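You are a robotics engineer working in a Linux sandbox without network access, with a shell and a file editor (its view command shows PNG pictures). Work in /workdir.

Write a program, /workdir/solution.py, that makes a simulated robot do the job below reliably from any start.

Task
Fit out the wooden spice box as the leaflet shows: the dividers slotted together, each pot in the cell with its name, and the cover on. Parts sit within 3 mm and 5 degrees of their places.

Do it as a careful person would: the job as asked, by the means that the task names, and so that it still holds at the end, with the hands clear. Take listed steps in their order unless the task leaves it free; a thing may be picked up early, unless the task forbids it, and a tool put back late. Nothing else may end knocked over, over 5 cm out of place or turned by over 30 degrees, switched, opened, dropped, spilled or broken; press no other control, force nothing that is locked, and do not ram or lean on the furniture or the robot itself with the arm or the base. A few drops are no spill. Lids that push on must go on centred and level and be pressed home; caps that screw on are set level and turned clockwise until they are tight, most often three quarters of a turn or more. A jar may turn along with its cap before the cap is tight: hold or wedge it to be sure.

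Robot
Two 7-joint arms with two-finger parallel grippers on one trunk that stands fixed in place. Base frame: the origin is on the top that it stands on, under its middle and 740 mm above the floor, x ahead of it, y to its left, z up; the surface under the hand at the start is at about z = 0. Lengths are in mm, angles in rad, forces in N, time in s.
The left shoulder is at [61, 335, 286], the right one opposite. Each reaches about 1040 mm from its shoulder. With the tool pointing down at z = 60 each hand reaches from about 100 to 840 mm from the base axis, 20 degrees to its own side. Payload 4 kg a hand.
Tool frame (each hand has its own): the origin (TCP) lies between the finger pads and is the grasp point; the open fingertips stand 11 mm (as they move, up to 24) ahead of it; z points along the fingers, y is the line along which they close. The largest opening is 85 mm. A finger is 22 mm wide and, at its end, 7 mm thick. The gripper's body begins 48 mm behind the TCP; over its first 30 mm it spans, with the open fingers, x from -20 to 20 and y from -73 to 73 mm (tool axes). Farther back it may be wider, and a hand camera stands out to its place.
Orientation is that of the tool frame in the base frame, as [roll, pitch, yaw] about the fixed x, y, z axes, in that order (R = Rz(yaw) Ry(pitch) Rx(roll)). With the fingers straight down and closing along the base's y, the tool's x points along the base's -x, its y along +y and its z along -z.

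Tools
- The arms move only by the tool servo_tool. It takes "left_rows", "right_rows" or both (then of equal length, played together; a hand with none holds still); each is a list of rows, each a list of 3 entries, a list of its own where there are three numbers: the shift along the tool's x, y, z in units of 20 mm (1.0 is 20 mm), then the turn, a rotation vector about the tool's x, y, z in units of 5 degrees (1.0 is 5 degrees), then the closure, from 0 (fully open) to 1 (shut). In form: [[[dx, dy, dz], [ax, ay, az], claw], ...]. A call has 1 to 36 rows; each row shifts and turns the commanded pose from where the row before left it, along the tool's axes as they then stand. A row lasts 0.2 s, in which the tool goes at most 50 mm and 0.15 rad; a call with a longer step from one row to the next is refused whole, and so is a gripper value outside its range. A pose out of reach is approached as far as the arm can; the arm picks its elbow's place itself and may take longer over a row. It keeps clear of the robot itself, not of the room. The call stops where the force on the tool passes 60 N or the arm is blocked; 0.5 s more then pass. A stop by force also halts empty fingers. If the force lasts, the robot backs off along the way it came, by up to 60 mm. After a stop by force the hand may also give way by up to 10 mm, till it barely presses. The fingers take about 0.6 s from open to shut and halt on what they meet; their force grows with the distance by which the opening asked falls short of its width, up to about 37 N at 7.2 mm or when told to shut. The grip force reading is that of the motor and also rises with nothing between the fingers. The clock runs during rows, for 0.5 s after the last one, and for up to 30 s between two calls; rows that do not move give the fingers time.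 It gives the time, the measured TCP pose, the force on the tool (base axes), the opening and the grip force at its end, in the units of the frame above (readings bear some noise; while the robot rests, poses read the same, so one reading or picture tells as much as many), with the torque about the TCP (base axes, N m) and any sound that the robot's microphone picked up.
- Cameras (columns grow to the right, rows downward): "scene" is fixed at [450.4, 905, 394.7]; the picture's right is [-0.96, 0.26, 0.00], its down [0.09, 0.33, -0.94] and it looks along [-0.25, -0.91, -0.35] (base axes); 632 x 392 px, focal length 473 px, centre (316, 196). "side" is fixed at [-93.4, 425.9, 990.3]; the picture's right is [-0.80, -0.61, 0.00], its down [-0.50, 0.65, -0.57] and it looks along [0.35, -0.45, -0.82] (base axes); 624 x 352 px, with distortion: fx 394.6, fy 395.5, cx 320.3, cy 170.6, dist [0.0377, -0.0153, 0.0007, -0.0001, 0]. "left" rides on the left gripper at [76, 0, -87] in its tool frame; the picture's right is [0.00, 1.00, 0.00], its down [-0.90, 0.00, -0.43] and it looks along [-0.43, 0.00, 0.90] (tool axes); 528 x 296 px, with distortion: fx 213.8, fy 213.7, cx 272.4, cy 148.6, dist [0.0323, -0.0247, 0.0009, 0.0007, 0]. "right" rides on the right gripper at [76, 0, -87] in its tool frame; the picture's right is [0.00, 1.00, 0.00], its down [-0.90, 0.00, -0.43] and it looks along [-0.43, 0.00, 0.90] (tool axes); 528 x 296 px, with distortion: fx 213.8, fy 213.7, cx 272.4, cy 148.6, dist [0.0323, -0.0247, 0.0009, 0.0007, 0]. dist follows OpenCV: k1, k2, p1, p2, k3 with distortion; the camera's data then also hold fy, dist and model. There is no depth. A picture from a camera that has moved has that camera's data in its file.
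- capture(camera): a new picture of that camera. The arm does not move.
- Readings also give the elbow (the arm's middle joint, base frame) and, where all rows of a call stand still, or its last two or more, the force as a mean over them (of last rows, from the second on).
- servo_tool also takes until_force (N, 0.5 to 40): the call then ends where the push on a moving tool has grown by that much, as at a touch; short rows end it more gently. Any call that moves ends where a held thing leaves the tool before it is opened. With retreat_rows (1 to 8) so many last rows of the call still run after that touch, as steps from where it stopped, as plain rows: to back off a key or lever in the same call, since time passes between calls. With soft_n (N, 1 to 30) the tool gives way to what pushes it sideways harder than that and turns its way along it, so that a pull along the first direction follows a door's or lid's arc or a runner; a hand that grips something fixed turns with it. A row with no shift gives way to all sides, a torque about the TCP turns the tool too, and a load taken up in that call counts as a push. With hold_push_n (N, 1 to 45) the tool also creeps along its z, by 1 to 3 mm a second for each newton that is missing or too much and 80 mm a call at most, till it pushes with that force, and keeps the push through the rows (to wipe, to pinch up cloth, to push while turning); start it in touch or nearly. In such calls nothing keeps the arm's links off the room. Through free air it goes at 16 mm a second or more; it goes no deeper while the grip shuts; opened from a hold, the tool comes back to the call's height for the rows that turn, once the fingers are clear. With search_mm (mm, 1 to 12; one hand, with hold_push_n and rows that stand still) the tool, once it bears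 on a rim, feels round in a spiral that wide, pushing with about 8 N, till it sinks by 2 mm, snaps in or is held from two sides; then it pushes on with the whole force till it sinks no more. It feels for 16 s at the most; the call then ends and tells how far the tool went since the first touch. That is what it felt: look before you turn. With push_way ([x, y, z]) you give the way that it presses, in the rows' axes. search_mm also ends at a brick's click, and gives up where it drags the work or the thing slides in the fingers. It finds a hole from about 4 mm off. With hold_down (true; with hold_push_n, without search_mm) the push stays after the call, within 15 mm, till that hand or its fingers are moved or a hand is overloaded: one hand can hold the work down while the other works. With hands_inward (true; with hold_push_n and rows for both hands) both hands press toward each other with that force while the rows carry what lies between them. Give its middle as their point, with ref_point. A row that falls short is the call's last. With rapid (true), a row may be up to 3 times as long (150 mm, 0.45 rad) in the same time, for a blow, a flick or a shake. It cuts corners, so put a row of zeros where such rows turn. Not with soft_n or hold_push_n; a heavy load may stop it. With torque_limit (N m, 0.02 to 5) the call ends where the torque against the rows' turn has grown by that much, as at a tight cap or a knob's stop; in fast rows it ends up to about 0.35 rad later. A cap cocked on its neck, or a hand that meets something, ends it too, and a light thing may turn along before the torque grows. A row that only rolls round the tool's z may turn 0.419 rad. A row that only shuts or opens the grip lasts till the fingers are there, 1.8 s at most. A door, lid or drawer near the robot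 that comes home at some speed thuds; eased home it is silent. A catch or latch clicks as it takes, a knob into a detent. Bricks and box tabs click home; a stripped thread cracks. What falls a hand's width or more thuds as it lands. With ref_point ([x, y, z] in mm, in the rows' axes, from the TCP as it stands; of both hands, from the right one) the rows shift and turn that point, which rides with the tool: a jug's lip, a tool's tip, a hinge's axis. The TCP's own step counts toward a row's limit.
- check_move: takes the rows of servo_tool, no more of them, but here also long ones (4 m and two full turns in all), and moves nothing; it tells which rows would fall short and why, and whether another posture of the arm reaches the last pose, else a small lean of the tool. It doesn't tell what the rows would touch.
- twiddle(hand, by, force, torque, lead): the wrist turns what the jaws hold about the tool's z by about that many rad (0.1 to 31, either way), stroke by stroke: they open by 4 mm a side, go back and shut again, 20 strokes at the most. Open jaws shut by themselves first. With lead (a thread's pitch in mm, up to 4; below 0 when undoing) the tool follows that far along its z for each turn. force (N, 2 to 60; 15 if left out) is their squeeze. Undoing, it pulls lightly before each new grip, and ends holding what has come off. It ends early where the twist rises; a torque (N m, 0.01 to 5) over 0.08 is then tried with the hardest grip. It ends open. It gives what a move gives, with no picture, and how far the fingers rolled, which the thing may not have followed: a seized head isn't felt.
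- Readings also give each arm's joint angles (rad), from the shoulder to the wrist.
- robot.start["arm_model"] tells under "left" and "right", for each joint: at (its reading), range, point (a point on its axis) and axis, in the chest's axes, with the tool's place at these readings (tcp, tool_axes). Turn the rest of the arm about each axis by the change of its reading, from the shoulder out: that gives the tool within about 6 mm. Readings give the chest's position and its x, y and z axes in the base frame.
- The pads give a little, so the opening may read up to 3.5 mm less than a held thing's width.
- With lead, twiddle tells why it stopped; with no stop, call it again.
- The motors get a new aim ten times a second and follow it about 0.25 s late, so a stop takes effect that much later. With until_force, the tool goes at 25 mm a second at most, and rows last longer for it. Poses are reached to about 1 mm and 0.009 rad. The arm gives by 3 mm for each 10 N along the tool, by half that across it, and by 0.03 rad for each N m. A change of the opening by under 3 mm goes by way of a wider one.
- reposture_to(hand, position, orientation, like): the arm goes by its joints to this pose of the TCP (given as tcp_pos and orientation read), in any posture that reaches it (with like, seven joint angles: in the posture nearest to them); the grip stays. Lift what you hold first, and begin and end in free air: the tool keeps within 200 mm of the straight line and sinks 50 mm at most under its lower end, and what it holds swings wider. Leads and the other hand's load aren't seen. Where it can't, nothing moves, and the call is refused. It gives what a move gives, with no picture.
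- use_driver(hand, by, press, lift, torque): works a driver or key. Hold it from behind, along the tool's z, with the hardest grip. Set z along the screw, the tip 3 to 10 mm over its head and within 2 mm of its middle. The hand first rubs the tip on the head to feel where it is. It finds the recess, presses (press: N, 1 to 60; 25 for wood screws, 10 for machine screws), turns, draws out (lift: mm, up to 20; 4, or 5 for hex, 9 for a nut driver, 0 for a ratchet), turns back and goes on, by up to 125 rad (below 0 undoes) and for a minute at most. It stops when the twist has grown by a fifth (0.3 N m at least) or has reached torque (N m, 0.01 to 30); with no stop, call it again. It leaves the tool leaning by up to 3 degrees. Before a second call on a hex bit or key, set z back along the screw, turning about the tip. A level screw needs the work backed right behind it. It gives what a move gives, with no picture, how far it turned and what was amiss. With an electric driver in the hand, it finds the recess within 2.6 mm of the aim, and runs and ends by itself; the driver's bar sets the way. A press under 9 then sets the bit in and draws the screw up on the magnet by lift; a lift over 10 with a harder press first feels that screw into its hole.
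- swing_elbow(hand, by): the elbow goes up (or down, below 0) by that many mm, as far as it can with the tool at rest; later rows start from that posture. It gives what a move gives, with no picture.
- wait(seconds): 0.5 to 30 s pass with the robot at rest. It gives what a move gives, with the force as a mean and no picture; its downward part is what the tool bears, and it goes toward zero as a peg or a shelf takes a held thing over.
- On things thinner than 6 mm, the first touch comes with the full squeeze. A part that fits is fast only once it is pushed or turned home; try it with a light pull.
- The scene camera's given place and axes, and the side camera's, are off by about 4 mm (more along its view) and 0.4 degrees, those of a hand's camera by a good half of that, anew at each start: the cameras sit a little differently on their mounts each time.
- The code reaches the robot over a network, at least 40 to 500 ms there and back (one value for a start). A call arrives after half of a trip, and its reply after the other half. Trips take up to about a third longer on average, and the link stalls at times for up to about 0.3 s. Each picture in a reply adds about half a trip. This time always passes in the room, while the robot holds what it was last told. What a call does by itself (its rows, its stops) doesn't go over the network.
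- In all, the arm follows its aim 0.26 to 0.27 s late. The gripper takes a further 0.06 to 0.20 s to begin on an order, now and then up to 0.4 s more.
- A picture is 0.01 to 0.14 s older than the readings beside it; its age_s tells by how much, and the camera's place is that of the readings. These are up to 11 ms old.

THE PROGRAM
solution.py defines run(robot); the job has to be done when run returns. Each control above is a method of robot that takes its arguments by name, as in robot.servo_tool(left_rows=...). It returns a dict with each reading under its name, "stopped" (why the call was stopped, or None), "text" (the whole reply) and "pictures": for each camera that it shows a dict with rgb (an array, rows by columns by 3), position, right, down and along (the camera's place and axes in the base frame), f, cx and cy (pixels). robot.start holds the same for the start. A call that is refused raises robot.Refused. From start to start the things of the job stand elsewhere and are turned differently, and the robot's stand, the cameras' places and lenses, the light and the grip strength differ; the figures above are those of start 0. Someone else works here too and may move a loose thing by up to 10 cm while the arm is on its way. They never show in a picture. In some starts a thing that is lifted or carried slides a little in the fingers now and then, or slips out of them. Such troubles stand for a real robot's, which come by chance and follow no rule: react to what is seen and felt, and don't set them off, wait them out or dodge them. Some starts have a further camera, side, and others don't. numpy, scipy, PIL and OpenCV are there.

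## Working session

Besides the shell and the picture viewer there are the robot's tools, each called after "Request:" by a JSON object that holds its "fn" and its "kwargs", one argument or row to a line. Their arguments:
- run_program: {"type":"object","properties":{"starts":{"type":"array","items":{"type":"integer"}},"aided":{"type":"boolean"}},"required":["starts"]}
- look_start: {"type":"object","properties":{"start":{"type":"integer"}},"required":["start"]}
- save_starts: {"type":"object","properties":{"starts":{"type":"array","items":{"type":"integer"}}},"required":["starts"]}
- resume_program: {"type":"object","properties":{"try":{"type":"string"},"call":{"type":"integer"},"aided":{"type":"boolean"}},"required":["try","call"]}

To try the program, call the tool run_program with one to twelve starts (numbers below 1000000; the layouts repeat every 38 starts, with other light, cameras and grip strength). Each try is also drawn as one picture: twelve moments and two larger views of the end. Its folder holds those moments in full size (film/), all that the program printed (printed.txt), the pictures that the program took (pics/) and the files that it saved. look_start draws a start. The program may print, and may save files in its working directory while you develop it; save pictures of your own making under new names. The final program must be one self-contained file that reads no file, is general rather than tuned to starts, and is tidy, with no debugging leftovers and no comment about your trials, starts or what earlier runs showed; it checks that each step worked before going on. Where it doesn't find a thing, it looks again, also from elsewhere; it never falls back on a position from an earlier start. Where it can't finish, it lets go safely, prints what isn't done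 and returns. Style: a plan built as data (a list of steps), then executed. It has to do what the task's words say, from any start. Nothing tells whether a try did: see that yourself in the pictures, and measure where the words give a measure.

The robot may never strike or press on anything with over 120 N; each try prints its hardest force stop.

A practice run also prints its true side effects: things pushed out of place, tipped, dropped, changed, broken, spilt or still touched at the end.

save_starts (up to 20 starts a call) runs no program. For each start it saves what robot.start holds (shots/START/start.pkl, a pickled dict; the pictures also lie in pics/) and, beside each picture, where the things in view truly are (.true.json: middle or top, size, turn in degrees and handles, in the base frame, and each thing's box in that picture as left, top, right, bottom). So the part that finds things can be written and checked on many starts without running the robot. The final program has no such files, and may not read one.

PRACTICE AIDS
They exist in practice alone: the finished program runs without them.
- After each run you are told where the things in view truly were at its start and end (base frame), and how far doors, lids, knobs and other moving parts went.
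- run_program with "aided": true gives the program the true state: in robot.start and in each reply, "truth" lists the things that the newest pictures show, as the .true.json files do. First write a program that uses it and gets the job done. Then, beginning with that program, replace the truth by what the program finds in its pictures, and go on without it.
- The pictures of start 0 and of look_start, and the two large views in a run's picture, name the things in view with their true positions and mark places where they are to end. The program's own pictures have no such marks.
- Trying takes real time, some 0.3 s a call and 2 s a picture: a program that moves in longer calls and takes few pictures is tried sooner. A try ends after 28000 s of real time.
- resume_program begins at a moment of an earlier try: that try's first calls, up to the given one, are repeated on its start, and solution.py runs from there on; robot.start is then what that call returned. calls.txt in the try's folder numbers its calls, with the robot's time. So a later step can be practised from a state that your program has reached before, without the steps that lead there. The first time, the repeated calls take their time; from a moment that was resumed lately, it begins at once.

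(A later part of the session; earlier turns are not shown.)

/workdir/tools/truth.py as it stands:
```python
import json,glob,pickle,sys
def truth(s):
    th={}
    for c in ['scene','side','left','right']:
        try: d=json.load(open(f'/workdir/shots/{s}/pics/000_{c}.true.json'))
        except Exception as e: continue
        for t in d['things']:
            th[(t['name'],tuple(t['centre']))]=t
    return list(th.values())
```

```bash
cd /workdir && cat src/b_shapes.py src/c_sight.py
```

```text
# ---------------------------------------------------------------------------------------------
# Shapes: what the cameras should see, and what the hands must not hit
# ---------------------------------------------------------------------------------------------
MATERIALS = ["table", "board", "walnut", "beech", "paper", "brass", *CELLS]


def cuboid(material, x, y, z):
    return MATERIALS.index(material), False, np.array([x, y, z], float)


def disc(material, radius, z, x=0.0, y=0.0):
    return MATERIALS.index(material), True, np.array([(x - radius, x + radius), (y - radius, y + radius), z])


def frame(material, outer, inner, z):
    """Four cuboids round a rectangular opening."""
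    return ([cuboid(material, (-outer[0], outer[0]), sorted((s * inner[1], s * outer[1])), z) for s in (-1, 1)]
            + [cuboid(material, sorted((s * inner[0], s * outer[0])), (-inner[1], inner[1]), z) for s in (-1, 1)])


class Shape:
    """Cuboids and upright cylinders, square to the shape's own axes."""

    def __init__(self, solids):
        self.material, self.round, spans = map(np.array, zip(*solids))
        self.middle, self.half = spans.mean(-1), np.ptp(spans, axis=-1) / 2
        self.low, self.high = spans[..., 0].min(0), spans[..., 1].max(0)
        points, tangents = [], []
        for middle, half, is_round in zip(self.middle, self.half, self.round):
            if is_round:
                angles = np.linspace(0, 2 * np.pi, 40, endpoint=False)
                for end in (-1, 1)[int(half[2] < 1):]:
                    points += [middle + half * [np.cos(a), np.sin(a), end] for a in angles]
                    tangents += [[-np.sin(a), np.cos(a), 0] for a in angles]
                continue
            for axis, ends in itertools.product(range(3), grid([-1, 1], [-1, 1])):
                count = max(int(half[axis] / 2), 2)
                shares = (np.arange(count) + 0.5) * 2 / count - 1
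                points += [middle + half * np.insert(ends * 1.0, axis, share) for share in shares]
                tangents += [np.eye(3)[axis]] * count
        self.points, self.tangents = np.array(points), np.array(tangents)

    def edges(self, eye):
        """Points and directions of all edges, with the cylinders' outlines as seen from eye."""
        points, tangents = [self.points], [self.tangents]
        for middle, half in zip(self.middle[self.round], self.half[self.round]):
            out = (eye - middle)[:2]
            count = int(half[2] / 1.5)
            if count and np.hypot(*out) > half[0]:
                sides = np.arctan2(out[1], out[0]) + np.arccos(half[0] / np.hypot(*out)) * np.array([-1, 1])
                angle, share = grid(sides, (np.arange(count) + 0.5) * 2 / count - 1).T
                points.append(middle + half * np.c_[np.cos(angle), np.sin(angle), share])
                tangents.append(np.tile([0.0, 0.0, 1.0], (2 * count, 1)))
        return np.vstack(points), np.vstack(tangents)

    def cast(self, eye, rays):
        """Where rays from eye first meet the shape: distance in ray lengths, material, flat faces' normal."""
        start = (eye - self.middle)[:, None]
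        rays = np.where(np.abs(rays) < 1e-9, 1e-9, rays)
        centre, spread = -start / rays, self.half[:, None] / np.abs(rays)
        across = (rays[:, :2] ** 2).sum(-1)
        nearest = -(start[self.round, :, :2] * rays[:, :2]).sum(-1) / across
        chord = nearest ** 2 - ((start[self.round, :, :2] ** 2).sum(-1) - self.half[self.round, :1] ** 2) / across
        centre[self.round, :, :2] = nearest[..., None]
        spread[self.round, :, :2] = (np.sign(chord) * np.sqrt(np.abs(chord)))[..., None]
        enter = (centre - spread).max(-1)
        enter[(enter > (centre + spread).min(-1)) | (enter < 0)] = np.inf
        solid, each = enter.argmin(0), np.arange(len(rays))
        normal = -np.eye(3)[(centre - spread)[solid, each].argmax(-1)] * np.sign(rays)
        normal[self.round[solid], :2] = 0
        return enter[solid, each], self.material[solid], normal

    def distance(self, points):
        """How far points lie from the shape; far ones are measured from the cuboid round it."""
        def beyond(over):
            return np.linalg.norm(np.maximum(over, 0), axis=-1) + np.minimum(over.max(-1), 0)
        rough = beyond(np.maximum(self.low - points, points - self.high))
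        offset = points[rough < 70][:, None] - self.middle
        over = np.abs(offset) - self.half
        over[:, self.round, 0] = np.linalg.norm(offset[:, self.round, :2], axis=-1) - self.half[self.round, 0]
        over[:, self.round, 1] = -np.inf
        rough[rough < 70] = beyond(over).min(-1)
        return rough


def box_shape():
    solids = frame("walnut", BOX_OUTER, BOX_INNER, (0, SHOULDER_Z))
    solids += frame("walnut", BOX_LIP, BOX_INNER, (SHOULDER_Z, LIP_Z))
    long, wide = BOX_INNER
    solids.append(cuboid("paper", (-long, long), (-wide, wide), (0, FLOOR_Z)))
    solids += [disc(name, DOT_RADIUS, (FLOOR_Z, FLOOR_Z + 0.05), x, y + DOT_OFFSET)
               for name, (x, y) in CELLS.items() if name != "salt"]
    for end, side in grid([-1, 1], [-1, 1]):
        beside = np.sort(side * np.array([2.5, 6.5]))
        solids.append(cuboid("beech", sorted((end * (long - 5), end * long)), beside, (FLOOR_Z, GUIDE_Z)))
        solids += [cuboid("beech", x + beside, sorted((end * (wide - 5), end * wide)), (FLOOR_Z, GUIDE_Z))
                   for x in (-CROSSING, CROSSING)]
    return Shape(solids)


def divider_shape(half, notches, notched):
    """A strip with notches at these x, cut into the span of heights called notched."""
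    thick, cuts = (-DIVIDER_THICKNESS / 2, DIVIDER_THICKNESS / 2), [x + s * NOTCH / 2 for x in notches for s in (-1, 1)]
    whole = (-DIVIDER_HEIGHT, notched[0]) if notched[1] == 0 else (notched[1], 0)
    return Shape([cuboid("beech", (-half, half), thick, whole)]
                 + [cuboid("beech", x, thick, notched) for x in np.reshape([-half, *cuts, half], (-1, 2))])


def pot_shape(name):
    return Shape([disc(name, JAR_RADIUS, (0, POT_HEIGHT - LID_HEIGHT)),
                  disc("brass", POT_RADIUS, (POT_HEIGHT - LID_HEIGHT, POT_HEIGHT)),
                  disc(name, WINDOW_RADIUS, (POT_HEIGHT, POT_HEIGHT + 0.1))])


def cover_shape():
    top = (COVER_HEIGHT - 5, COVER_HEIGHT)
    return Shape(frame("walnut", BOX_OUTER, COVER_INNER, (0, top[0]))
                 + frame("walnut", COVER_TOP, COVER_WINDOW, top)
                 + [cuboid("walnut", (-COVER_WINDOW[0], COVER_WINDOW[0]), (-COVER_BAR, COVER_BAR), top),
                    disc("brass", 7.5, (COVER_HEIGHT, KNOB_FOOT)),
                    disc("brass", KNOB_RADIUS, (KNOB_FOOT, KNOB_TOP))])


SHAPES = {"box": box_shape(), "cover": cover_shape(),
          "long": divider_shape(DIVIDER_HALF["long"], (-CROSSING, CROSSING), (-DIVIDER_HEIGHT / 2, 0)),
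          "short": divider_shape(DIVIDER_HALF["short"], (0,), (-DIVIDER_HEIGHT, -DIVIDER_HEIGHT / 2)),
          "leaflet": Shape([cuboid("paper", (-LEAFLET_HALF, LEAFLET_HALF), (0, 2), (0, LEAFLET_SLOPE))]),
          **{name: pot_shape(name) for name in CELLS}}


class Thing:
    def __init__(self, kind, pose):
        self.kind, self.pose = kind, pose

    @property
    def shape(self):
        return SHAPES[self.kind]

    @property
    def middle(self):
        return carry(self.pose, (self.shape.low + self.shape.high) / 2)

    @property
    def corners(self):
        """The eight corners round each of its solids."""
        return carry(self.pose, self.shape.middle[:, None] + self.shape.half[:, None] * grid(*[(-1, 1)] * 3))

    def distance(self, points):
        return self.shape.distance(carry(inverse(self.pose), points))


def cast(things, eye, rays):
    """Distance, material, upward share of the normal and thing's number for each ray; -1 is no thing."""
    depth, material = np.full(len(rays), np.inf), np.zeros(len(rays), int)
    upward, owner = np.ones(len(rays)), np.full(len(rays), -1)
    for number, thing in enumerate(things):
        start, ways = carry(inverse(thing.pose), eye), rays @ thing.pose[:3, :3]
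        low, high = thing.shape.low, thing.shape.high
        miss = np.linalg.norm(np.cross(unit(ways), (low + high) / 2 - start), axis=-1)
        near = np.flatnonzero(miss < np.linalg.norm(high - low) / 2)
        if len(near):
            far, stuff, normal = thing.shape.cast(start, ways[near])
            first = far < depth[near]
            near = near[first]
            depth[near], material[near], owner[near] = far[first], stuff[first], number
            upward[near] = normal[first] @ thing.pose[2, :3]
    return depth, material, upward, owner


# ---------------------------------------------------------------------------------------------
# Pictures
# ---------------------------------------------------------------------------------------------
def fingertip(gap):
    """How far the fingertips stand ahead of the TCP at this opening."""
    return float(np.interp(gap, [0, 25, 50, 70, 85], [23.8, 22.8, 19.8, 15.5, 11.0]))


def finger_outlines(gap):
    """Corners round the fingers and their links, in the tool frame."""
    parts = ([(12, -1, 1), (12, 8, 1), (12, -1, -38), (12, 16, -38)],
             [(14, 0, -36), (14, 20, -34), (20, -8, -55), (20, 42, -50), (20, 42, -75), (20, -8, -75)])
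    return [[(face * x, side * (gap / 2 + out), fingertip(gap) + z) for x, out, z in part for face in (-1, 1)]
            for part in parts for side in (-1, 1)]


def tones(rgb):
    """Warmth, greenness and brightness of colours, on a log scale."""
    red, green, blue = np.moveaxis(np.log(rgb + 12.0), -1, 0)
    return np.stack([red - blue, green - (red + blue) / 2, np.log((rgb.mean(-1) + 12.0) / 140)], -1)


# Against a grey table: least and most warmth, the greenness at each, its spread, least and most brightness.
PALETTE = {"table": (-0.06, 0.05, 0.0, 0.0, 0.025, -0.8, 0.3),
           "board": (0.06, 0.16, -0.005, -0.01, 0.022, -1.6, -0.4),
           "walnut": (0.4, 0.85, -0.06, -0.065, 0.035, -1.4, -0.2),
           "beech": (0.45, 0.85, 0.02, 0.025, 0.028, -1.2, 0.25),
           "paper": (0.2, 0.35, -0.005, 0.005, 0.025, -0.25, 0.8),
           "brass": (0.6, 1.4, 0.13, 0.29, 0.06, -0.9, 0.4),
           "turmeric": (1.1, 2.8, 0.2, 0.85, 0.12, -0.6, 0.2),
           "chilli": (0.5, 1.9, -0.2, -0.47, 0.08, -0.9, -0.1),
           "cardamom": (0.3, 0.8, 0.13, 0.36, 0.05, -0.9, 0.1),
           "salt": (0.15, 0.26, -0.02, -0.025, 0.02, -0.4, 0.8),
           "mustard": (0.25, 0.45, -0.045, -0.06, 0.03, -1.7, -0.5),
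           "cumin": (0.5, 1.05, 0.02, 0.12, 0.035, -0.9, -0.2)}
TONE_RANGES = np.array([PALETTE[name] for name in MATERIALS], np.float32)


def likeness(tone, material):
    """From 0 to 1, how well tones suit a material, given by name or by numbers."""
    number = MATERIALS.index(material) if isinstance(material, str) else material
    cold, warm, green_cold, green_warm, spread, dark, light = np.moveaxis(TONE_RANGES[number], -1, 0)
    warmth, green, bright = np.moveaxis(tone, -1, 0)
    nearest = np.clip(warmth, cold, warm)
    off = (((warmth - nearest) / (0.025 + 0.15 * np.abs(nearest))) ** 2
           + ((green - green_cold - (green_warm - green_cold) * (nearest - cold) / (warm - cold)) / spread) ** 2
           + ((bright - np.clip(bright, dark, light)) / 0.15) ** 2)
    return np.exp(-off / 2)


def background(tone):
    return np.maximum(likeness(tone, "table"), likeness(tone, "board"))


class Eye:
    """What is learnt about one hand's camera: how it really sits, and its colour cast."""

    def __init__(self):
        self.correction = np.eye(4)
        self.mounts, self.casts = [], []

    @property
    def mount(self):
        """The camera's nominal place on the tool, with the noise of the readings averaged out."""
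        return self.mounts[0] @ twist(np.mean([untwist(inverse(self.mounts[0]) @ m) for m in self.mounts], 0))


class View:
    def __init__(self, picture, eye, tool, gap):
        self.eye = eye
        axes = np.array([picture["right"], picture["down"], picture["along"]]).T
        self.given = shift(*picture["position"])
        self.given[:3, :3] = Rotation.from_matrix(axes).as_matrix()
        eye.mounts.append(inverse(tool) @ self.given)
        self.focal = np.array([picture["f"], picture.get("fy", picture["f"])])
        self.centre = np.array([picture["cx"], picture["cy"]])
        self.lens = picture.get("dist", [0.0] * 5)
        self.free = np.ones(picture["rgb"].shape[:2], np.uint8)
        self.hide([carry(self.tool, corners) for corners in finger_outlines(gap)])
        self.rgb = self.balanced(picture["rgb"].astype(np.float32))
        self.images = {}

    @property
    def camera(self):
        return self.given @ self.eye.correction

    @property
    def origin(self):
        return self.camera[:3, 3]

    @property
    def tool(self):
        """The tool's pose, finer than the arm reads it."""
        return self.given @ inverse(self.eye.mount)

    def hide(self, solids):
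        """Leave out the pixels behind some convex solids, each given by its corners."""
        clear = np.ones_like(self.free)
        for corners in solids:
            between = np.linspace(corners[:, None], corners[None], 12).reshape(-1, 3)
            pixels, depth = self.project(between, limit=1.7)
            if depth.max() > 10:
                cv2.fillConvexPoly(clear, cv2.convexHull(pixels[depth > 10].round().astype(np.int32)), 0)
        self.free = self.free & cv2.erode(clear, np.ones((5, 5), np.uint8), borderValue=0)

    def without(self, things):
        view = copy.copy(self)
        view.hide([corners for thing in things for corners in thing.corners])
        return view

    def balanced(self, rgb):
        """The picture scaled so that the table, which is the bluest large area, is mid grey."""
        smooth = cv2.blur(rgb, (5, 5))[self.free > 0]
        smooth = smooth[(smooth.min(-1) > 0.6 * np.median(smooth)) & (smooth.max(-1) < 252)]
        warmth = np.log(smooth[:, 0] / smooth[:, 2])
        self.eye.casts.append(np.percentile(warmth, 5))
        bluest = max(np.median(self.eye.casts), np.percentile(warmth, 0.5))
        return rgb * (128 / np.median(smooth[warmth < bluest + 0.04], axis=0)).astype(np.float32)

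    def looks_like(self, material):
        """An image of how well each pixel suits a material; "ground" and "stuff" are each other's opposites."""
        if material not in self.images:
            tone = tones(self.rgb)
            if material in ("ground", "stuff"):
                like = np.abs(background(tone) - (material == "stuff"))
            else:
                like = likeness(tone, material)
            self.images[material] = cv2.GaussianBlur(like.astype(np.float32), (0, 0), 0.7)
        return self.images[material]

    def project(self, points, limit=1.6):
        """Pixels of points in the base frame, and their depths."""
        local = carry(inverse(self.camera), points)
        x, y = np.moveaxis(local[..., :2] / np.maximum(local[..., 2:], 1.0), -1, 0)
        k1, k2, p1, p2, k3 = self.lens
        r2 = np.minimum(x * x + y * y, limit ** 2)
        scale = 1 + r2 * (k1 + r2 * (k2 + r2 * k3))
        bent = np.stack([x * scale + 2 * p1 * x * y + p2 * (r2 + 2 * x * x),
                         y * scale + p1 * (r2 + 2 * y * y) + 2 * p2 * x * y], -1)
        return bent * self.focal + self.centre, local[..., 2]

    def sample(self, image, points):
        """An image's values at points in the base frame, and whether each point is in the picture."""
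        pixels, depth = self.project(points)
        pixels = np.where(depth[..., None] > 20, pixels, -9).astype(np.float32)
        rows = pixels.reshape(-1, pixels.shape[-2], 2)
        values = cv2.remap(image, rows, None, cv2.INTER_LINEAR, borderMode=cv2.BORDER_REPLICATE)
        seen = cv2.remap(self.free, rows, None, cv2.INTER_NEAREST) > 0
        return values.reshape(depth.shape + image.shape[2:]), seen.reshape(depth.shape)


# ---------------------------------------------------------------------------------------------
# Fitting a shape's edges to pictures
# ---------------------------------------------------------------------------------------------
ON_TABLE = np.array([30, 30, 0.02, 1e-4, 1e-4, 0.3])         # how far each of the six ways may give
PROPPED = np.array([30, 30, 8, 0.08, 0.08, 0.3])
ANYHOW = np.array([30, 30, 30, 0.3, 0.3, 0.3])
MOUNT_ERROR = np.array([2.5, 2.5, 4.0, 0.005, 0.005, 0.005])


def find_edges(view, thing, others, reach):
    """Look across each visible edge of a thing, by up to reach pixels, for the edge in the picture.

    Gives the edges' points, the directions across them in pixels per mm, the misses in pixels,
    and weights, which are zero where no fitting edge shows.
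    """
    eye = view.origin
    points, tangents = thing.shape.edges(carry(inverse(thing.pose), eye))
    points, tangents = carry(thing.pose, points), tangents @ thing.pose[:3, :3].T
    seen = view.sample(view.free, points)[1]
    points, across = points[seen], unit(np.cross(tangents[seen], points[seen] - eye))
    if not seen.any():
        return points, across, np.zeros(0), np.zeros(0)
    pixels = view.project(points)[0]
    along = unit(view.project(points + 0.1 * tangents[seen])[0] - pixels)
    moved = view.project(points + 0.1 * across)[0] - pixels
    scale = 10 * np.abs(along[:, 0] * moved[:, 1] - along[:, 1] * moved[:, 0]) + 1e-6
    pixel = across / scale[:, None]
    rays = points + np.array([-2, -0.05, 0.05, 2])[:, None, None] * pixel - eye
    depth, material, upward, owner = (a.reshape(4, -1) for a in cast([thing, *others], eye, rays.reshape(-1, 3)))
    face = material * 2 + (upward > 0.7)
    front = depth[1:3].min(0)
    keep = ((np.abs(front - 1) * np.linalg.norm(rays[1], axis=-1) < 2.5) & (face[1] != face[2])
            & (face[0] == face[1]) & (face[2] == face[3]) & (owner[1:3] == 0).any(0))
    if not keep.any():
        return points[keep], across[keep], np.zeros(0), np.zeros(0)
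    points, pixel, material, upward = points[keep], pixel[keep], material[1:3, keep], upward[1:3, keep]
    steps = np.arange(-reach - 3, reach + 3.1, 0.5)
    rgb, seen = view.sample(view.rgb, points[:, None] + steps[:, None] * pixel[:, None])
    slope = 2 * gaussian_filter1d(rgb, 1.4, axis=1, order=1)
    strength = np.linalg.norm(slope, axis=-1)
    tone = tones(rgb)
    like = likeness(tone[None], material[..., None])
    like = np.where(material[..., None] == 0, 1 - like[::-1], like)
    suits = (0.2 + np.roll(like[0], 4, 1)) * (0.2 + np.roll(like[1], -4, 1)) / 1.44
    shaded = (material[0] == material[1])[:, None]
    suits *= np.where(shaded, 0.5 * (slope.sum(-1) * (upward[1] - upward[0])[:, None] > 0), 1)
    peak = (strength >= np.roll(strength, 1, 1)) & (strength >= np.roll(strength, -1, 1)) & (np.abs(steps) <= reach)
    worth = suits * strength / (strength + 15) * (peak & seen & np.roll(seen, 4, 1) & np.roll(seen, -4, 1))
    best = (worth * np.exp(-0.5 * (steps / reach) ** 2)).argmax(1).clip(1, len(steps) - 2)
    each = np.arange(len(best))
    before, top, after = (strength[each, best + k] for k in (-1, 0, 1))
    miss = steps[best] + 0.25 * ((after - before) / (2 * top - before - after + 1e-6)).clip(-1, 1)
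    return points, (across * scale[:, None])[keep], miss, worth[each, best] * (top > 3)


def fit(thing, views, others=(), freedom=ON_TABLE, reaches=(6, 4, 2.5, 2), axes=None, calibrate=None):
    """Move a thing till its edges lie on those in the views; with calibrate, correct that eye too.

    The freedom counts along axes, by default the base frame's in the thing's middle. Gives the
    share of the thing's visible edges that were found in place.
    """
    start = axes = shift(*thing.middle) if axes is None else axes
    offset, found = inverse(axes) @ thing.pose, 0.0
    for reach in reaches:
        slopes, misses, weights = [], [], []
        for view in views:
            points, across, miss, weight = find_edges(view, thing, others, reach)
            slope = [np.c_[across @ pose[:3, :3], np.cross(points - pose[:3, 3], across) @ pose[:3, :3]]
                     for pose in (axes, view.camera)]
            slopes.append(np.c_[slope[0], -slope[1] * (view.eye is calibrate)])
            misses.append(miss)
            weights.append(weight)
        slope, miss, weight = np.vstack(slopes), np.concatenate(misses), np.concatenate(weights)
        if len(miss) < 12:
            return 0.0
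        drift = np.r_[untwist(inverse(start) @ axes), untwist(calibrate.correction if calibrate else np.eye(4))]
        stiffness, step = 1 / np.r_[freedom, MOUNT_ERROR] ** 2, np.zeros(12)
        for width in reach * np.array([0.8, 0.5, 0.35, 0.25, 0.25]):
            trust = weight / (1 + ((miss - slope @ step) / width) ** 2) ** 2
            step = np.linalg.solve((slope.T * trust) @ slope + np.diag(stiffness),
                                   (slope.T * trust) @ miss - stiffness * drift)
        axes = axes @ twist(step[:6])
        thing.pose = axes @ offset
        if calibrate:
            calibrate.correction = calibrate.correction @ twist(step[6:])
        found = np.mean((np.abs(miss - slope @ step) < 1) & (weight > 0.06))
    return found
```

```bash
cd /workdir && cat src/d_search.py; cat tools/dry.py tools/dry2.py tools/dryall.sh; cat build.sh
```

```text
# ---------------------------------------------------------------------------------------------
# Searching: a pattern is a list of (material, points) that is slid over the table
# ---------------------------------------------------------------------------------------------
UNSEEN = 0.25                                   # what a place counts for where no picture shows it
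SKY = np.array([0.0, 0.0, 1e4])


class Chart:
    """What some views show of a square grid of places round a centre, at any height."""

    def __init__(self, views, centre, half, cell):
        self.views, self.cell, self.maps = views, cell, {}
        self.xs, self.ys = (c + np.arange(-h, h + cell / 2, cell) for c, h in zip(centre, np.broadcast_to(half, 2)))
        self.places = grid(self.xs, self.ys).reshape(len(self.xs), len(self.ys), 2)

    def map(self, material, z):
        """How much each place at about this height looks like a material; nearer views count more."""
        z = round(z / self.cell / 1.5) * self.cell * 1.5
        if (material, z) not in self.maps:
            points = np.dstack([self.places, np.full(self.places.shape[:2], z)])
            total, weights = 1e-3 * UNSEEN, 1e-3
            for view in self.views:
                like, seen = view.sample(view.looks_like(material), points)
                weight = seen * 300 ** 2 / ((points - view.origin) ** 2).sum(-1)
                total, weights = total + weight * like, weights + weight
            self.maps[material, z] = (total / weights).astype(np.float32)
        return self.maps[material, z]

    def mean(self, material, points):
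        """For each place, the mean of a map over points given from that place."""
        steps = np.round(points[:, :2] / self.cell).astype(int)
        rim, (rows, columns) = np.abs(steps).max() + 1, self.places.shape[:2]
        total, padded = np.zeros((rows, columns), np.float32), {}
        for (i, j), z in zip(steps + rim, points[:, 2]):
            plain = self.map(material, z)
            if id(plain) not in padded:
                padded[id(plain)] = np.pad(plain, rim, constant_values=UNSEEN)
            total += padded[id(plain)][i:i + rows, j:j + columns]
        return total / len(points)

    def score(self, pattern):
        """From 0 to 1 for each place; a pattern scores well only where all of its parts show."""
        return np.exp(np.mean([np.log(self.mean(*part) + 0.03) for part in pattern], 0))

    def best(self, pattern, yaws):
        """The best score of a pattern at any of these yaws, and the level pose that has it."""
        found = []
        for yaw in yaws:
            score = self.score([(material, carry(turn(z=yaw), points)) for material, points in pattern])
            found.append((score.max(), flat(*self.places.reshape(-1, 2)[score.argmax()], 0, yaw)))
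        return max(found, key=lambda entry: entry[0])


def pattern_of(things, eye=SKY, count=40, margin=(16, 22)):
    """Some points of each material that the things show to an eye, and of the ground round them."""
    corners = np.vstack([carry(t.pose, grid(*np.c_[t.shape.low, t.shape.high])) for t in things])
    low, high = corners.min(0) - 25, corners.max(0) + 25
    xs, ys = np.arange(low[0], high[0], 1.5), np.arange(low[1], high[1], 1.5)
    level = grid(xs, ys, [(low[2] + high[2]) / 2])
    depth, material, _, owner = cast(things, eye, level - eye)
    points = np.where(owner[:, None] < 0, level, eye + np.minimum(depth, 9)[:, None] * (level - eye))
    outside = 1.5 * cv2.distanceTransform((owner < 0).reshape(len(xs), -1).astype(np.uint8), cv2.DIST_L2, 3).ravel()
    parts = [("ground", (outside > margin[0]) & (outside < margin[1]))]
    for number in np.unique(material[owner >= 0]):
        area = ((material == number) & (owner >= 0)).reshape(len(xs), -1).astype(np.uint8)
        inside = cv2.distanceTransform(area, cv2.DIST_L2, 3).ravel()
        parts.append((MATERIALS[number], inside >= min(0.5 * inside.max(), 4)))
    pick = np.random.default_rng(0).permutation
    return [(name, points[pick(np.flatnonzero(where))[:count]]) for name, where in parts if where.sum() > 30]


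COVER_PATTERN = pattern_of([Thing("cover", shift(z=COVER_REST))])


def divider_pattern(kind, top):
    half, middle = DIVIDER_HALF[kind], top - DIVIDER_HEIGHT / 2
    along = np.linspace(6 - half, half - 6, 12)
    parts = [("beech", grid(along, [0], [top, middle])), ("ground", grid(along, [-20, 20], [middle]))]
    for end in (-1, 1):
        parts.append(("beech", grid(end * (half - np.array([5, 12])), [0], [top, middle])))
        parts.append(("ground", grid(end * (half + np.array([8, 16])), [0], [top, top - DIVIDER_HEIGHT])))
    return parts


def leaflet_pattern():
    """The foot of the leaflet, in a frame in the middle of its front edge, with y pointing back."""
    along, slope = np.linspace(-200, 200, 15), np.tan(LEAFLET_LEAN)
    parts = [("paper", grid(along, [6], [6 / slope])), ("ground", grid(along, [-10], [0]))]
    for end in (-1, 1):
        parts.append(("stuff", np.array([(end * x, slope * z, z) for x in (195, 203) for z in (8, 25, 45)])))
        parts.append(("ground", grid(end * np.array([220, 228]), [0, 8, 16], [0])))
    return parts


def back_wall(chart, foot):
    """The direction and distance of the line where the table ends behind the leaflet."""
    ground = cv2.erode((chart.map("ground", 0) > 0.8).astype(np.uint8), np.ones((5, 5), np.uint8))
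    places = chart.places[ground > 0]
    places = places[(places - foot[:2, 3]) @ foot[:2, 1] < 330]
    ways = [(foot @ turn(z=angle))[:3, 1] for angle in np.arange(-8, 8.1, 0.5) * DEG]
    way = min(ways, key=lambda way: np.percentile(places @ way[:2], 99.9) - np.mean(places @ way[:2]))
    return way, np.percentile(places @ way[:2], 99.9)


# ---------------------------------------------------------------------------------------------
# Pots, which may stand, lean or lie
# ---------------------------------------------------------------------------------------------
def ring(radius, z, count=16):
    angles = np.arange(count) * 2 * np.pi / count
    return np.c_[radius * np.cos(angles), radius * np.sin(angles), np.full(count, z)]


ANY_POT = [("stuff", np.vstack([ring(8, 30, 4), ring(17, 30, 8)])), ("stuff", ring(12, 42, 8)),
           ("brass", np.vstack([ring(22, 45), ring(22, 33), ring(12, 45, 8)])),
           ("ground", ring(42, 30)), ("ground", ring(48, 30))]


def pot_places(chart, others):
    """Places that look like a pot and are not taken by other things, the likeliest first."""
    score = chart.score(ANY_POT)
    peaks = (score == maximum_filter(score, int(44 / chart.cell))) & (score > 0.45)
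    peaks &= chart.mean("stuff", ring(10, 30)) > 0.6
    places = chart.places[peaks][np.argsort(-score[peaks])]
    for thing in others:
        local = carry(inverse(thing.pose), np.c_[places, np.full(len(places), thing.middle[2])])
        places = places[np.maximum(thing.shape.low - local, local - thing.shape.high).max(-1) > 8]
    return places


def spice_scores(pose, views):
    """For each spice, the share of a pot at this pose that has its colour; glare passes for salt."""
    shares = []
    for view in views:
        points = dict(pattern_of([Thing("salt", pose)], view.origin, count=200)).get("salt", pose[None, :3, 3])
        rgb, seen = view.sample(view.rgb, points)
        if seen.mean() > 0.5:
            shares.append([likeness(tones(rgb[seen]), name).mean() * (0.4 if name == "salt" else 1) for name in CELLS])
    return dict(zip(CELLS, np.mean(shares or [np.zeros(len(CELLS))], 0)))


def agreement(thing, view, others, centre):
    """Over how many square mm round a point the colours suit a thing that stands as given."""
    points = carry(view.camera, carry(inverse(view.camera), centre) + grid(*[np.arange(-55, 55, 1.5)] * 2, [0]))
    material = cast([thing, *others], view.origin, points - view.origin)[1]
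    rgb, seen = view.sample(view.rgb, points)
    tone, material = tones(rgb[seen]), material[seen]
    ground = background(tone)
    return np.where(material == 0, ground, (1 - ground + likeness(tone, material)) / 2).sum() * 1.5 ** 2


def resting(pot, eye, grounds):
    """Poses much like the pot's, along the same line of sight, in which it stands or lies flat."""
    quarters = np.round(tilt_of(pot.pose) / (90 * DEG))
    if abs(tilt_of(pot.pose) - quarters * 90 * DEG) > 12 * DEG:
        return []
    way = np.arctan2(pot.pose[1, 2], pot.pose[0, 2]) if quarters == 1 else yaw_of(pot.pose)
    sight = (pot.middle - eye) / (pot.middle - eye)[2]
    return [flat(*eye + sight * (ground + (POT_RADIUS if quarters == 1 else POT_HEIGHT / 2) - eye[2]), way)
            @ turn(y=quarters * 90 * DEG) @ shift(z=-POT_HEIGHT / 2) for ground in grounds]


def fit_pot(kind, guesses, view, others, reaches=(10, 7, 4, 2.5, 2)):
    """The pot that fits a view best from some guessed poses, and the share of its edges that were found."""
    centre = carry(guesses[0], [0, 0, POT_HEIGHT / 2])
    boxed = any(t.kind == "box" and (np.abs(carry(inverse(t.pose), centre))[:2] < BOX_INNER).all() for t in others)
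    grounds, found = [FLOOR_Z] if boxed else [0, BOARD_Z], []

    def attempt(pose, freedom, bonus):
        pot = Thing(kind, pose)
        share = fit(pot, [view], others, freedom, reaches)
        tilt = tilt_of(pot.pose)
        foot = pot.middle[2] - POT_RADIUS * np.sin(tilt) - POT_HEIGHT / 2 * abs(np.cos(tilt))
        adrift = abs(foot - np.clip(foot, min(grounds), max(grounds)))
        found.append((agreement(pot, view, others, centre) + 200 * share + bonus - 25 * adrift, pot, share))

    for pose in guesses:
        attempt(pose, ANYHOW, 0)
    for start in (Thing(kind, guesses[0]), max(found, key=lambda entry: entry[0])[1]):
        for pose in resting(start, view.origin, grounds):
            attempt(pose, ON_TABLE, 25)
    return max(found, key=lambda entry: entry[0])[1:]


def find_pot(view, place, others, name=None):
    """The pot within a finger's width of a place, and the share of its edges that were found."""
    chart = Chart([view], place, 64, 2.0)
    near = np.linalg.norm(chart.places - place, axis=-1) < 24
    guesses = []
    for tilt, count in ((0, 1), (20, 8), (90, 16), (180, 1)):
        for way in np.arange(count) * 2 * np.pi / count:
            pose = flat(0, 0, 30, way) @ turn(y=tilt * DEG) @ shift(z=-POT_HEIGHT / 2)
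            pattern = pattern_of([Thing("salt", pose)], view.origin - [*place, 0], margin=(3, 7))
            score = near * chart.score([("stuff" if material == "salt" else material, points)
                                        for material, points in pattern])
            guesses.append((score.max(), shift(*chart.places.reshape(-1, 2)[score.argmax()]) @ pose))
    likeliest = sorted(guesses, key=lambda guess: -guess[0])[:4]
    scores = spice_scores(likeliest[0][1], [view])
    return fit_pot(name or max(scores, key=scores.get), [pose for _, pose in guesses[:1] + likeliest], view, others)


def label_image(name):
    """The label on a lid at two pixels a mm: white paper, with the name in black."""
    ink = np.zeros((120, 700), np.uint8)
    cv2.putText(ink, name.upper(), (20, 90), cv2.FONT_HERSHEY_DUPLEX, 2.5, 255, 7)
    x, y, width, height = cv2.boundingRect(ink)
    scale = min(62 / width, 14 / height)
    size = 2 * np.round(np.array([width, height]) * scale / 2).astype(int)
    ink = cv2.resize(ink[y:y + height, x:x + width], size, interpolation=cv2.INTER_AREA)
    return 1 - np.pad(ink, [[(18 - size[1]) // 2] * 2, [(70 - size[0]) // 2] * 2]).astype(np.float32) / 255


def read_label(pot, views):
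    """How far the lettering is turned from the pot's x axis, and how clearly it reads."""
    label = label_image(pot.kind)
    lid = np.pad(np.pad(label, 2, constant_values=1), [[5, 5], [0, 0]], constant_values=float(pot.kind == "salt"))
    points = grid(np.arange(9.75, -10, -0.5), np.arange(-20.25, 20.5, 0.5), [POT_HEIGHT])[:, [1, 0, 2]]
    angles = np.arange(0, 360, 1.5) * DEG
    turned = np.array([carry(pot.pose @ turn(z=angle), points) for angle in angles])
    scores = np.zeros(len(angles))
    for view in views:
        patches = view.sample(view.rgb, turned)[0][..., 2].reshape(len(angles), 40, -1)
        for template in (label, lid):
            template = cv2.GaussianBlur(template, (0, 0), 1.2)
            top, left = (np.subtract(patches.shape[1:], template.shape) // 2 - 3)
            scores += [cv2.matchTemplate(patch[top:-top, left:-left], template, cv2.TM_CCOEFF_NORMED).max()
                       for patch in patches]
    best = scores.argmax()
    return angles[best], scores[best] / (2 * len(views))
from lib import *
from truth import truth
import time,types,sys
class Fake:
    class Refused(Exception): pass
    def __init__(s,st):
        s.start=st; s.r=dict(st); s.job=None; s.rows=0; s.calls=0; s.pics=0; s.minroom=1e9
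    def servo_tool(s,left_rows=None,right_rows=None,until_force=None):
        side='left' if left_rows else 'right'; a=s.job.arms[side]; a.reading=s.r; P=a.pose; stop=None; rows=left_rows or right_rows
        assert len(rows)<=36; s.rows+=len(rows); s.calls+=1
        for d,w,c in rows:
            d=np.array(d)*20; w=np.array(w)*5*DEG; assert np.linalg.norm(d)<=50 and np.linalg.norm(w)<=.15,(d,w)
            P=P@twist(np.r_[d,w]); j=s.job
            if until_force and j.held and (P[:3,:3]@d)[2]<0:
                t=j.things[j.held]; foot=carry(P@j.grip,[0,0,t.shape.low[2]]); foot[2]-=POT_RADIUS*np.sin(tilt_of(P@j.grip))*(t.kind in CELLS); inb=np.linalg.norm(foot[:2]-j.things['box'].pose[:2,3])<90
                if foot[2]<((SHOULDER_Z if t.kind=='cover' else FLOOR_Z) if inb else 0): stop='force'; break
        r=dict(s.r); r[side+'_tcp_pos']=P[:3,3]; r[side+'_orientation']=Rotation.from_matrix(P[:3,:3]).as_euler('xyz'); r['stopped']=stop
        r[side+'_elbow']=a.elbow(a.wrist(P)); r[side+'_finger_gap']=max(85*(1-c),s.width if c==1 else 0); r[side+'_ft_force']=[0,0,0]; r[side+'_joint angles']=a.joints(P); s.r=r
        return r
    def reposture_to(s,hand,position,orientation,like):
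        a=s.job.arms[hand]; r=dict(s.r); r[hand+'_tcp_pos']=position; r[hand+'_orientation']=orientation; s.r=a.reading=r; r[hand+'_elbow']=a.elbow(a.wrist(a.pose)); return r
class Dry(Job):
    def look(s): s.robot.pics+=1; return types.SimpleNamespace(tool=s.arm.pose)
    def locate(s,n,v): s.robot.width=HANDLING[KINDS[n]].width if n!='box' else getattr(s.robot,'width',0)
    def refine(s,*a): return 1
    def turn_to_label(s,*a): pass
    def check_hold(s,v): s.things[s.held].pose=v.tool@s.grip
    def calibrate(s):
        for h,sl,ro in ((200,.3,-1.5),(200,.75,0),(140,.35,0),(180,.3,1.5)): s.look_at(s.things['box'].middle,h,sl,ro,[s.arm])
        s.calibrated.add(s.arm.side)
    def take_stock(s,views):
        if s.things: return
        T=s.T; sh=iter(['left divider','right divider']); rng=s.rng
        L=[t for t in T if 'leaflet' in t['name']][0]; F=tpose(L)@shift(y=-96.5); s.things['leaflet']=Thing('leaflet',F@turn(x=-LEAFLET_LEAN))
        a=round((L['yaw']+90)/45)*45*DEG; w=np.array([np.cos(a),np.sin(a),0]); s.fixed.append(wall(w,w@F[:3,3]+200))
        for t in true_things(T):
            n={'long':'long divider'}.get(t.kind,t.kind) if t.kind!='short' else next(sh)
            if t.kind in CELLS and t.t['tilt']: t.pose=flat(*t.t['centre'],rng.uniform(0,6.3))@turn(y=t.t['tilt']*DEG)@shift(z=-POT_HEIGHT/2)
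            elif t.kind in CELLS: t.pose=t.pose@turn(z=rng.uniform(0,6.3))
            s.things[n]=t
        C=Chart([],(450,-60),(540,740),4); P=np.dstack([C.places,np.zeros(C.places.shape[:2])]); ok=(P@w<w@F[:3,3]+200)&(P@w>w@F[:3,3]-600)
        for t in T:
            l=np.abs(carry(inverse(tpose(t)),P)); ok&=~((l[...,0]<t['size'][0]/2)&(l[...,1]<t['size'][1]/2))
        C.maps['table',0]=ok*1.; s.table=C
        for n in CELLS: s.look_at(s.things[n].middle)
    def pick_up(s,step):
        g=super().pick_up(step); lean=np.degrees(np.arccos(-s.arm.pose[2,2]))
        s.log.append(step.name[:4]+':'+s.arm.side[0]+('/%d'%lean if lean>3 else '')); return g
    def set_aside(s,g): s.log[-1]+='*'; super().set_aside(g)
import os
if os.environ.get('WHY'):
  _r=Arm.route
  def route(a,s,e,S):
    p=_r(a,s,e,S)
    if p is None:
        print('NOROUTE',a.side,s[:3,3],s[:3,2],'roll %.1f'%a.roll(s),'->',e[:3,3],e[:3,2],'roll %.1f'%a.roll(e))
        for rb in(0,1):
            P=np.array([s]+a.sweep(shift(z=max(0,150-s[2,3]))@s,shift(z=max(0,150-e[2,3]))@e,rb)[::2]+[e]); R=np.array([a.room(P,[x],a.balls) for x in S])
            print('   ',a.reaches(P)*1,R.min(0).astype(int),R.argmin(0))
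    return p
  Arm.route=route
for n in map(int,sys.argv[1:]):
    R=Fake(pickle.load(open(f'/workdir/shots/{n%38}/start.pkl','rb'))); J=Dry(R); R.job=J; J.T=truth(n%38); J.rng=np.random.default_rng(n); J.log=[]; t0=time.time()
    J.rise(); ok=all(J.carry_out(st) for st in PLAN); J.stand_clear()
    print(n,'OK' if ok else 'FAIL',' '.join(J.log),'| %ds %d calls %d pics cpu %.0f'%(R.rows*.2+R.calls*.8,R.calls,R.pics,time.time()-t0),flush=True)
import sys; n=int(sys.argv[1]); name=sys.argv[2]; sys.argv=sys.argv[:1]
from dry import *
R=Fake(pickle.load(open(f'/workdir/shots/{n}/start.pkl','rb'))); J=Dry(R); R.job=J; J.T=truth(n); J.rng=np.random.default_rng(0); J.log=[]
J.rise(); J.survey()
for a in J.arms.values():
  for tag,pose in (('pick',J.things[name].pose),('place',J.things['box'].pose@[s for s in PLAN if s.name==name][0].places[0])):
    for lean in(-20,-10,0,10,20):
      o=[]
      for P in pose@grips_of(KINDS[name],[lean])[:2]:
        st=np.array([P,P@shift(z=-NEAR),P@shift(z=-HOVER),shift(z=SAFE_Z)@P]); Rm=np.array([a.room(st,[x],hand_balls(22)).min() for x in J.obstacles(a,name)])
        o.append('%s r%.1f room%.0f@%d c%.1f'%(''.join(map(str,a.reaches(st,.45)*1)),a.roll(P),Rm.min(),Rm.argmin(),J.costs(a,name,P[None])[0]))
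      print(a.side,tag,lean,' | '.join(o))
cd /workdir/tools; export OMP_NUM_THREADS=1; o=${1:-0}; (python3 -W ignore dry.py $(seq $o 2 $((o+37))) > ../tmp/d0.txt 2>&1 & python3 -W ignore dry.py $(seq $((o+1)) 2 $((o+37))) > ../tmp/d1.txt 2>&1; wait); cat ../tmp/d0.txt ../tmp/d1.txt | uniq -c | sed -E 's/ [a-z]+:[lr]\b( |$)/ /g; s/ [a-z]+:[lr]\b( |$)/ /g; s/ [a-z]+:[lr] / /g; s/\|.*//; s/  +/ /g' | grep -vE '^ 1 [0-9]+ OK *$'
#!/bin/bash
cd /workdir; cat src/[a-z]_*.py ${1:+src/dev_$1.py} > solution.py; python3 -c "import ast;ast.parse(open('solution.py').read())"; wc -l solution.py
```

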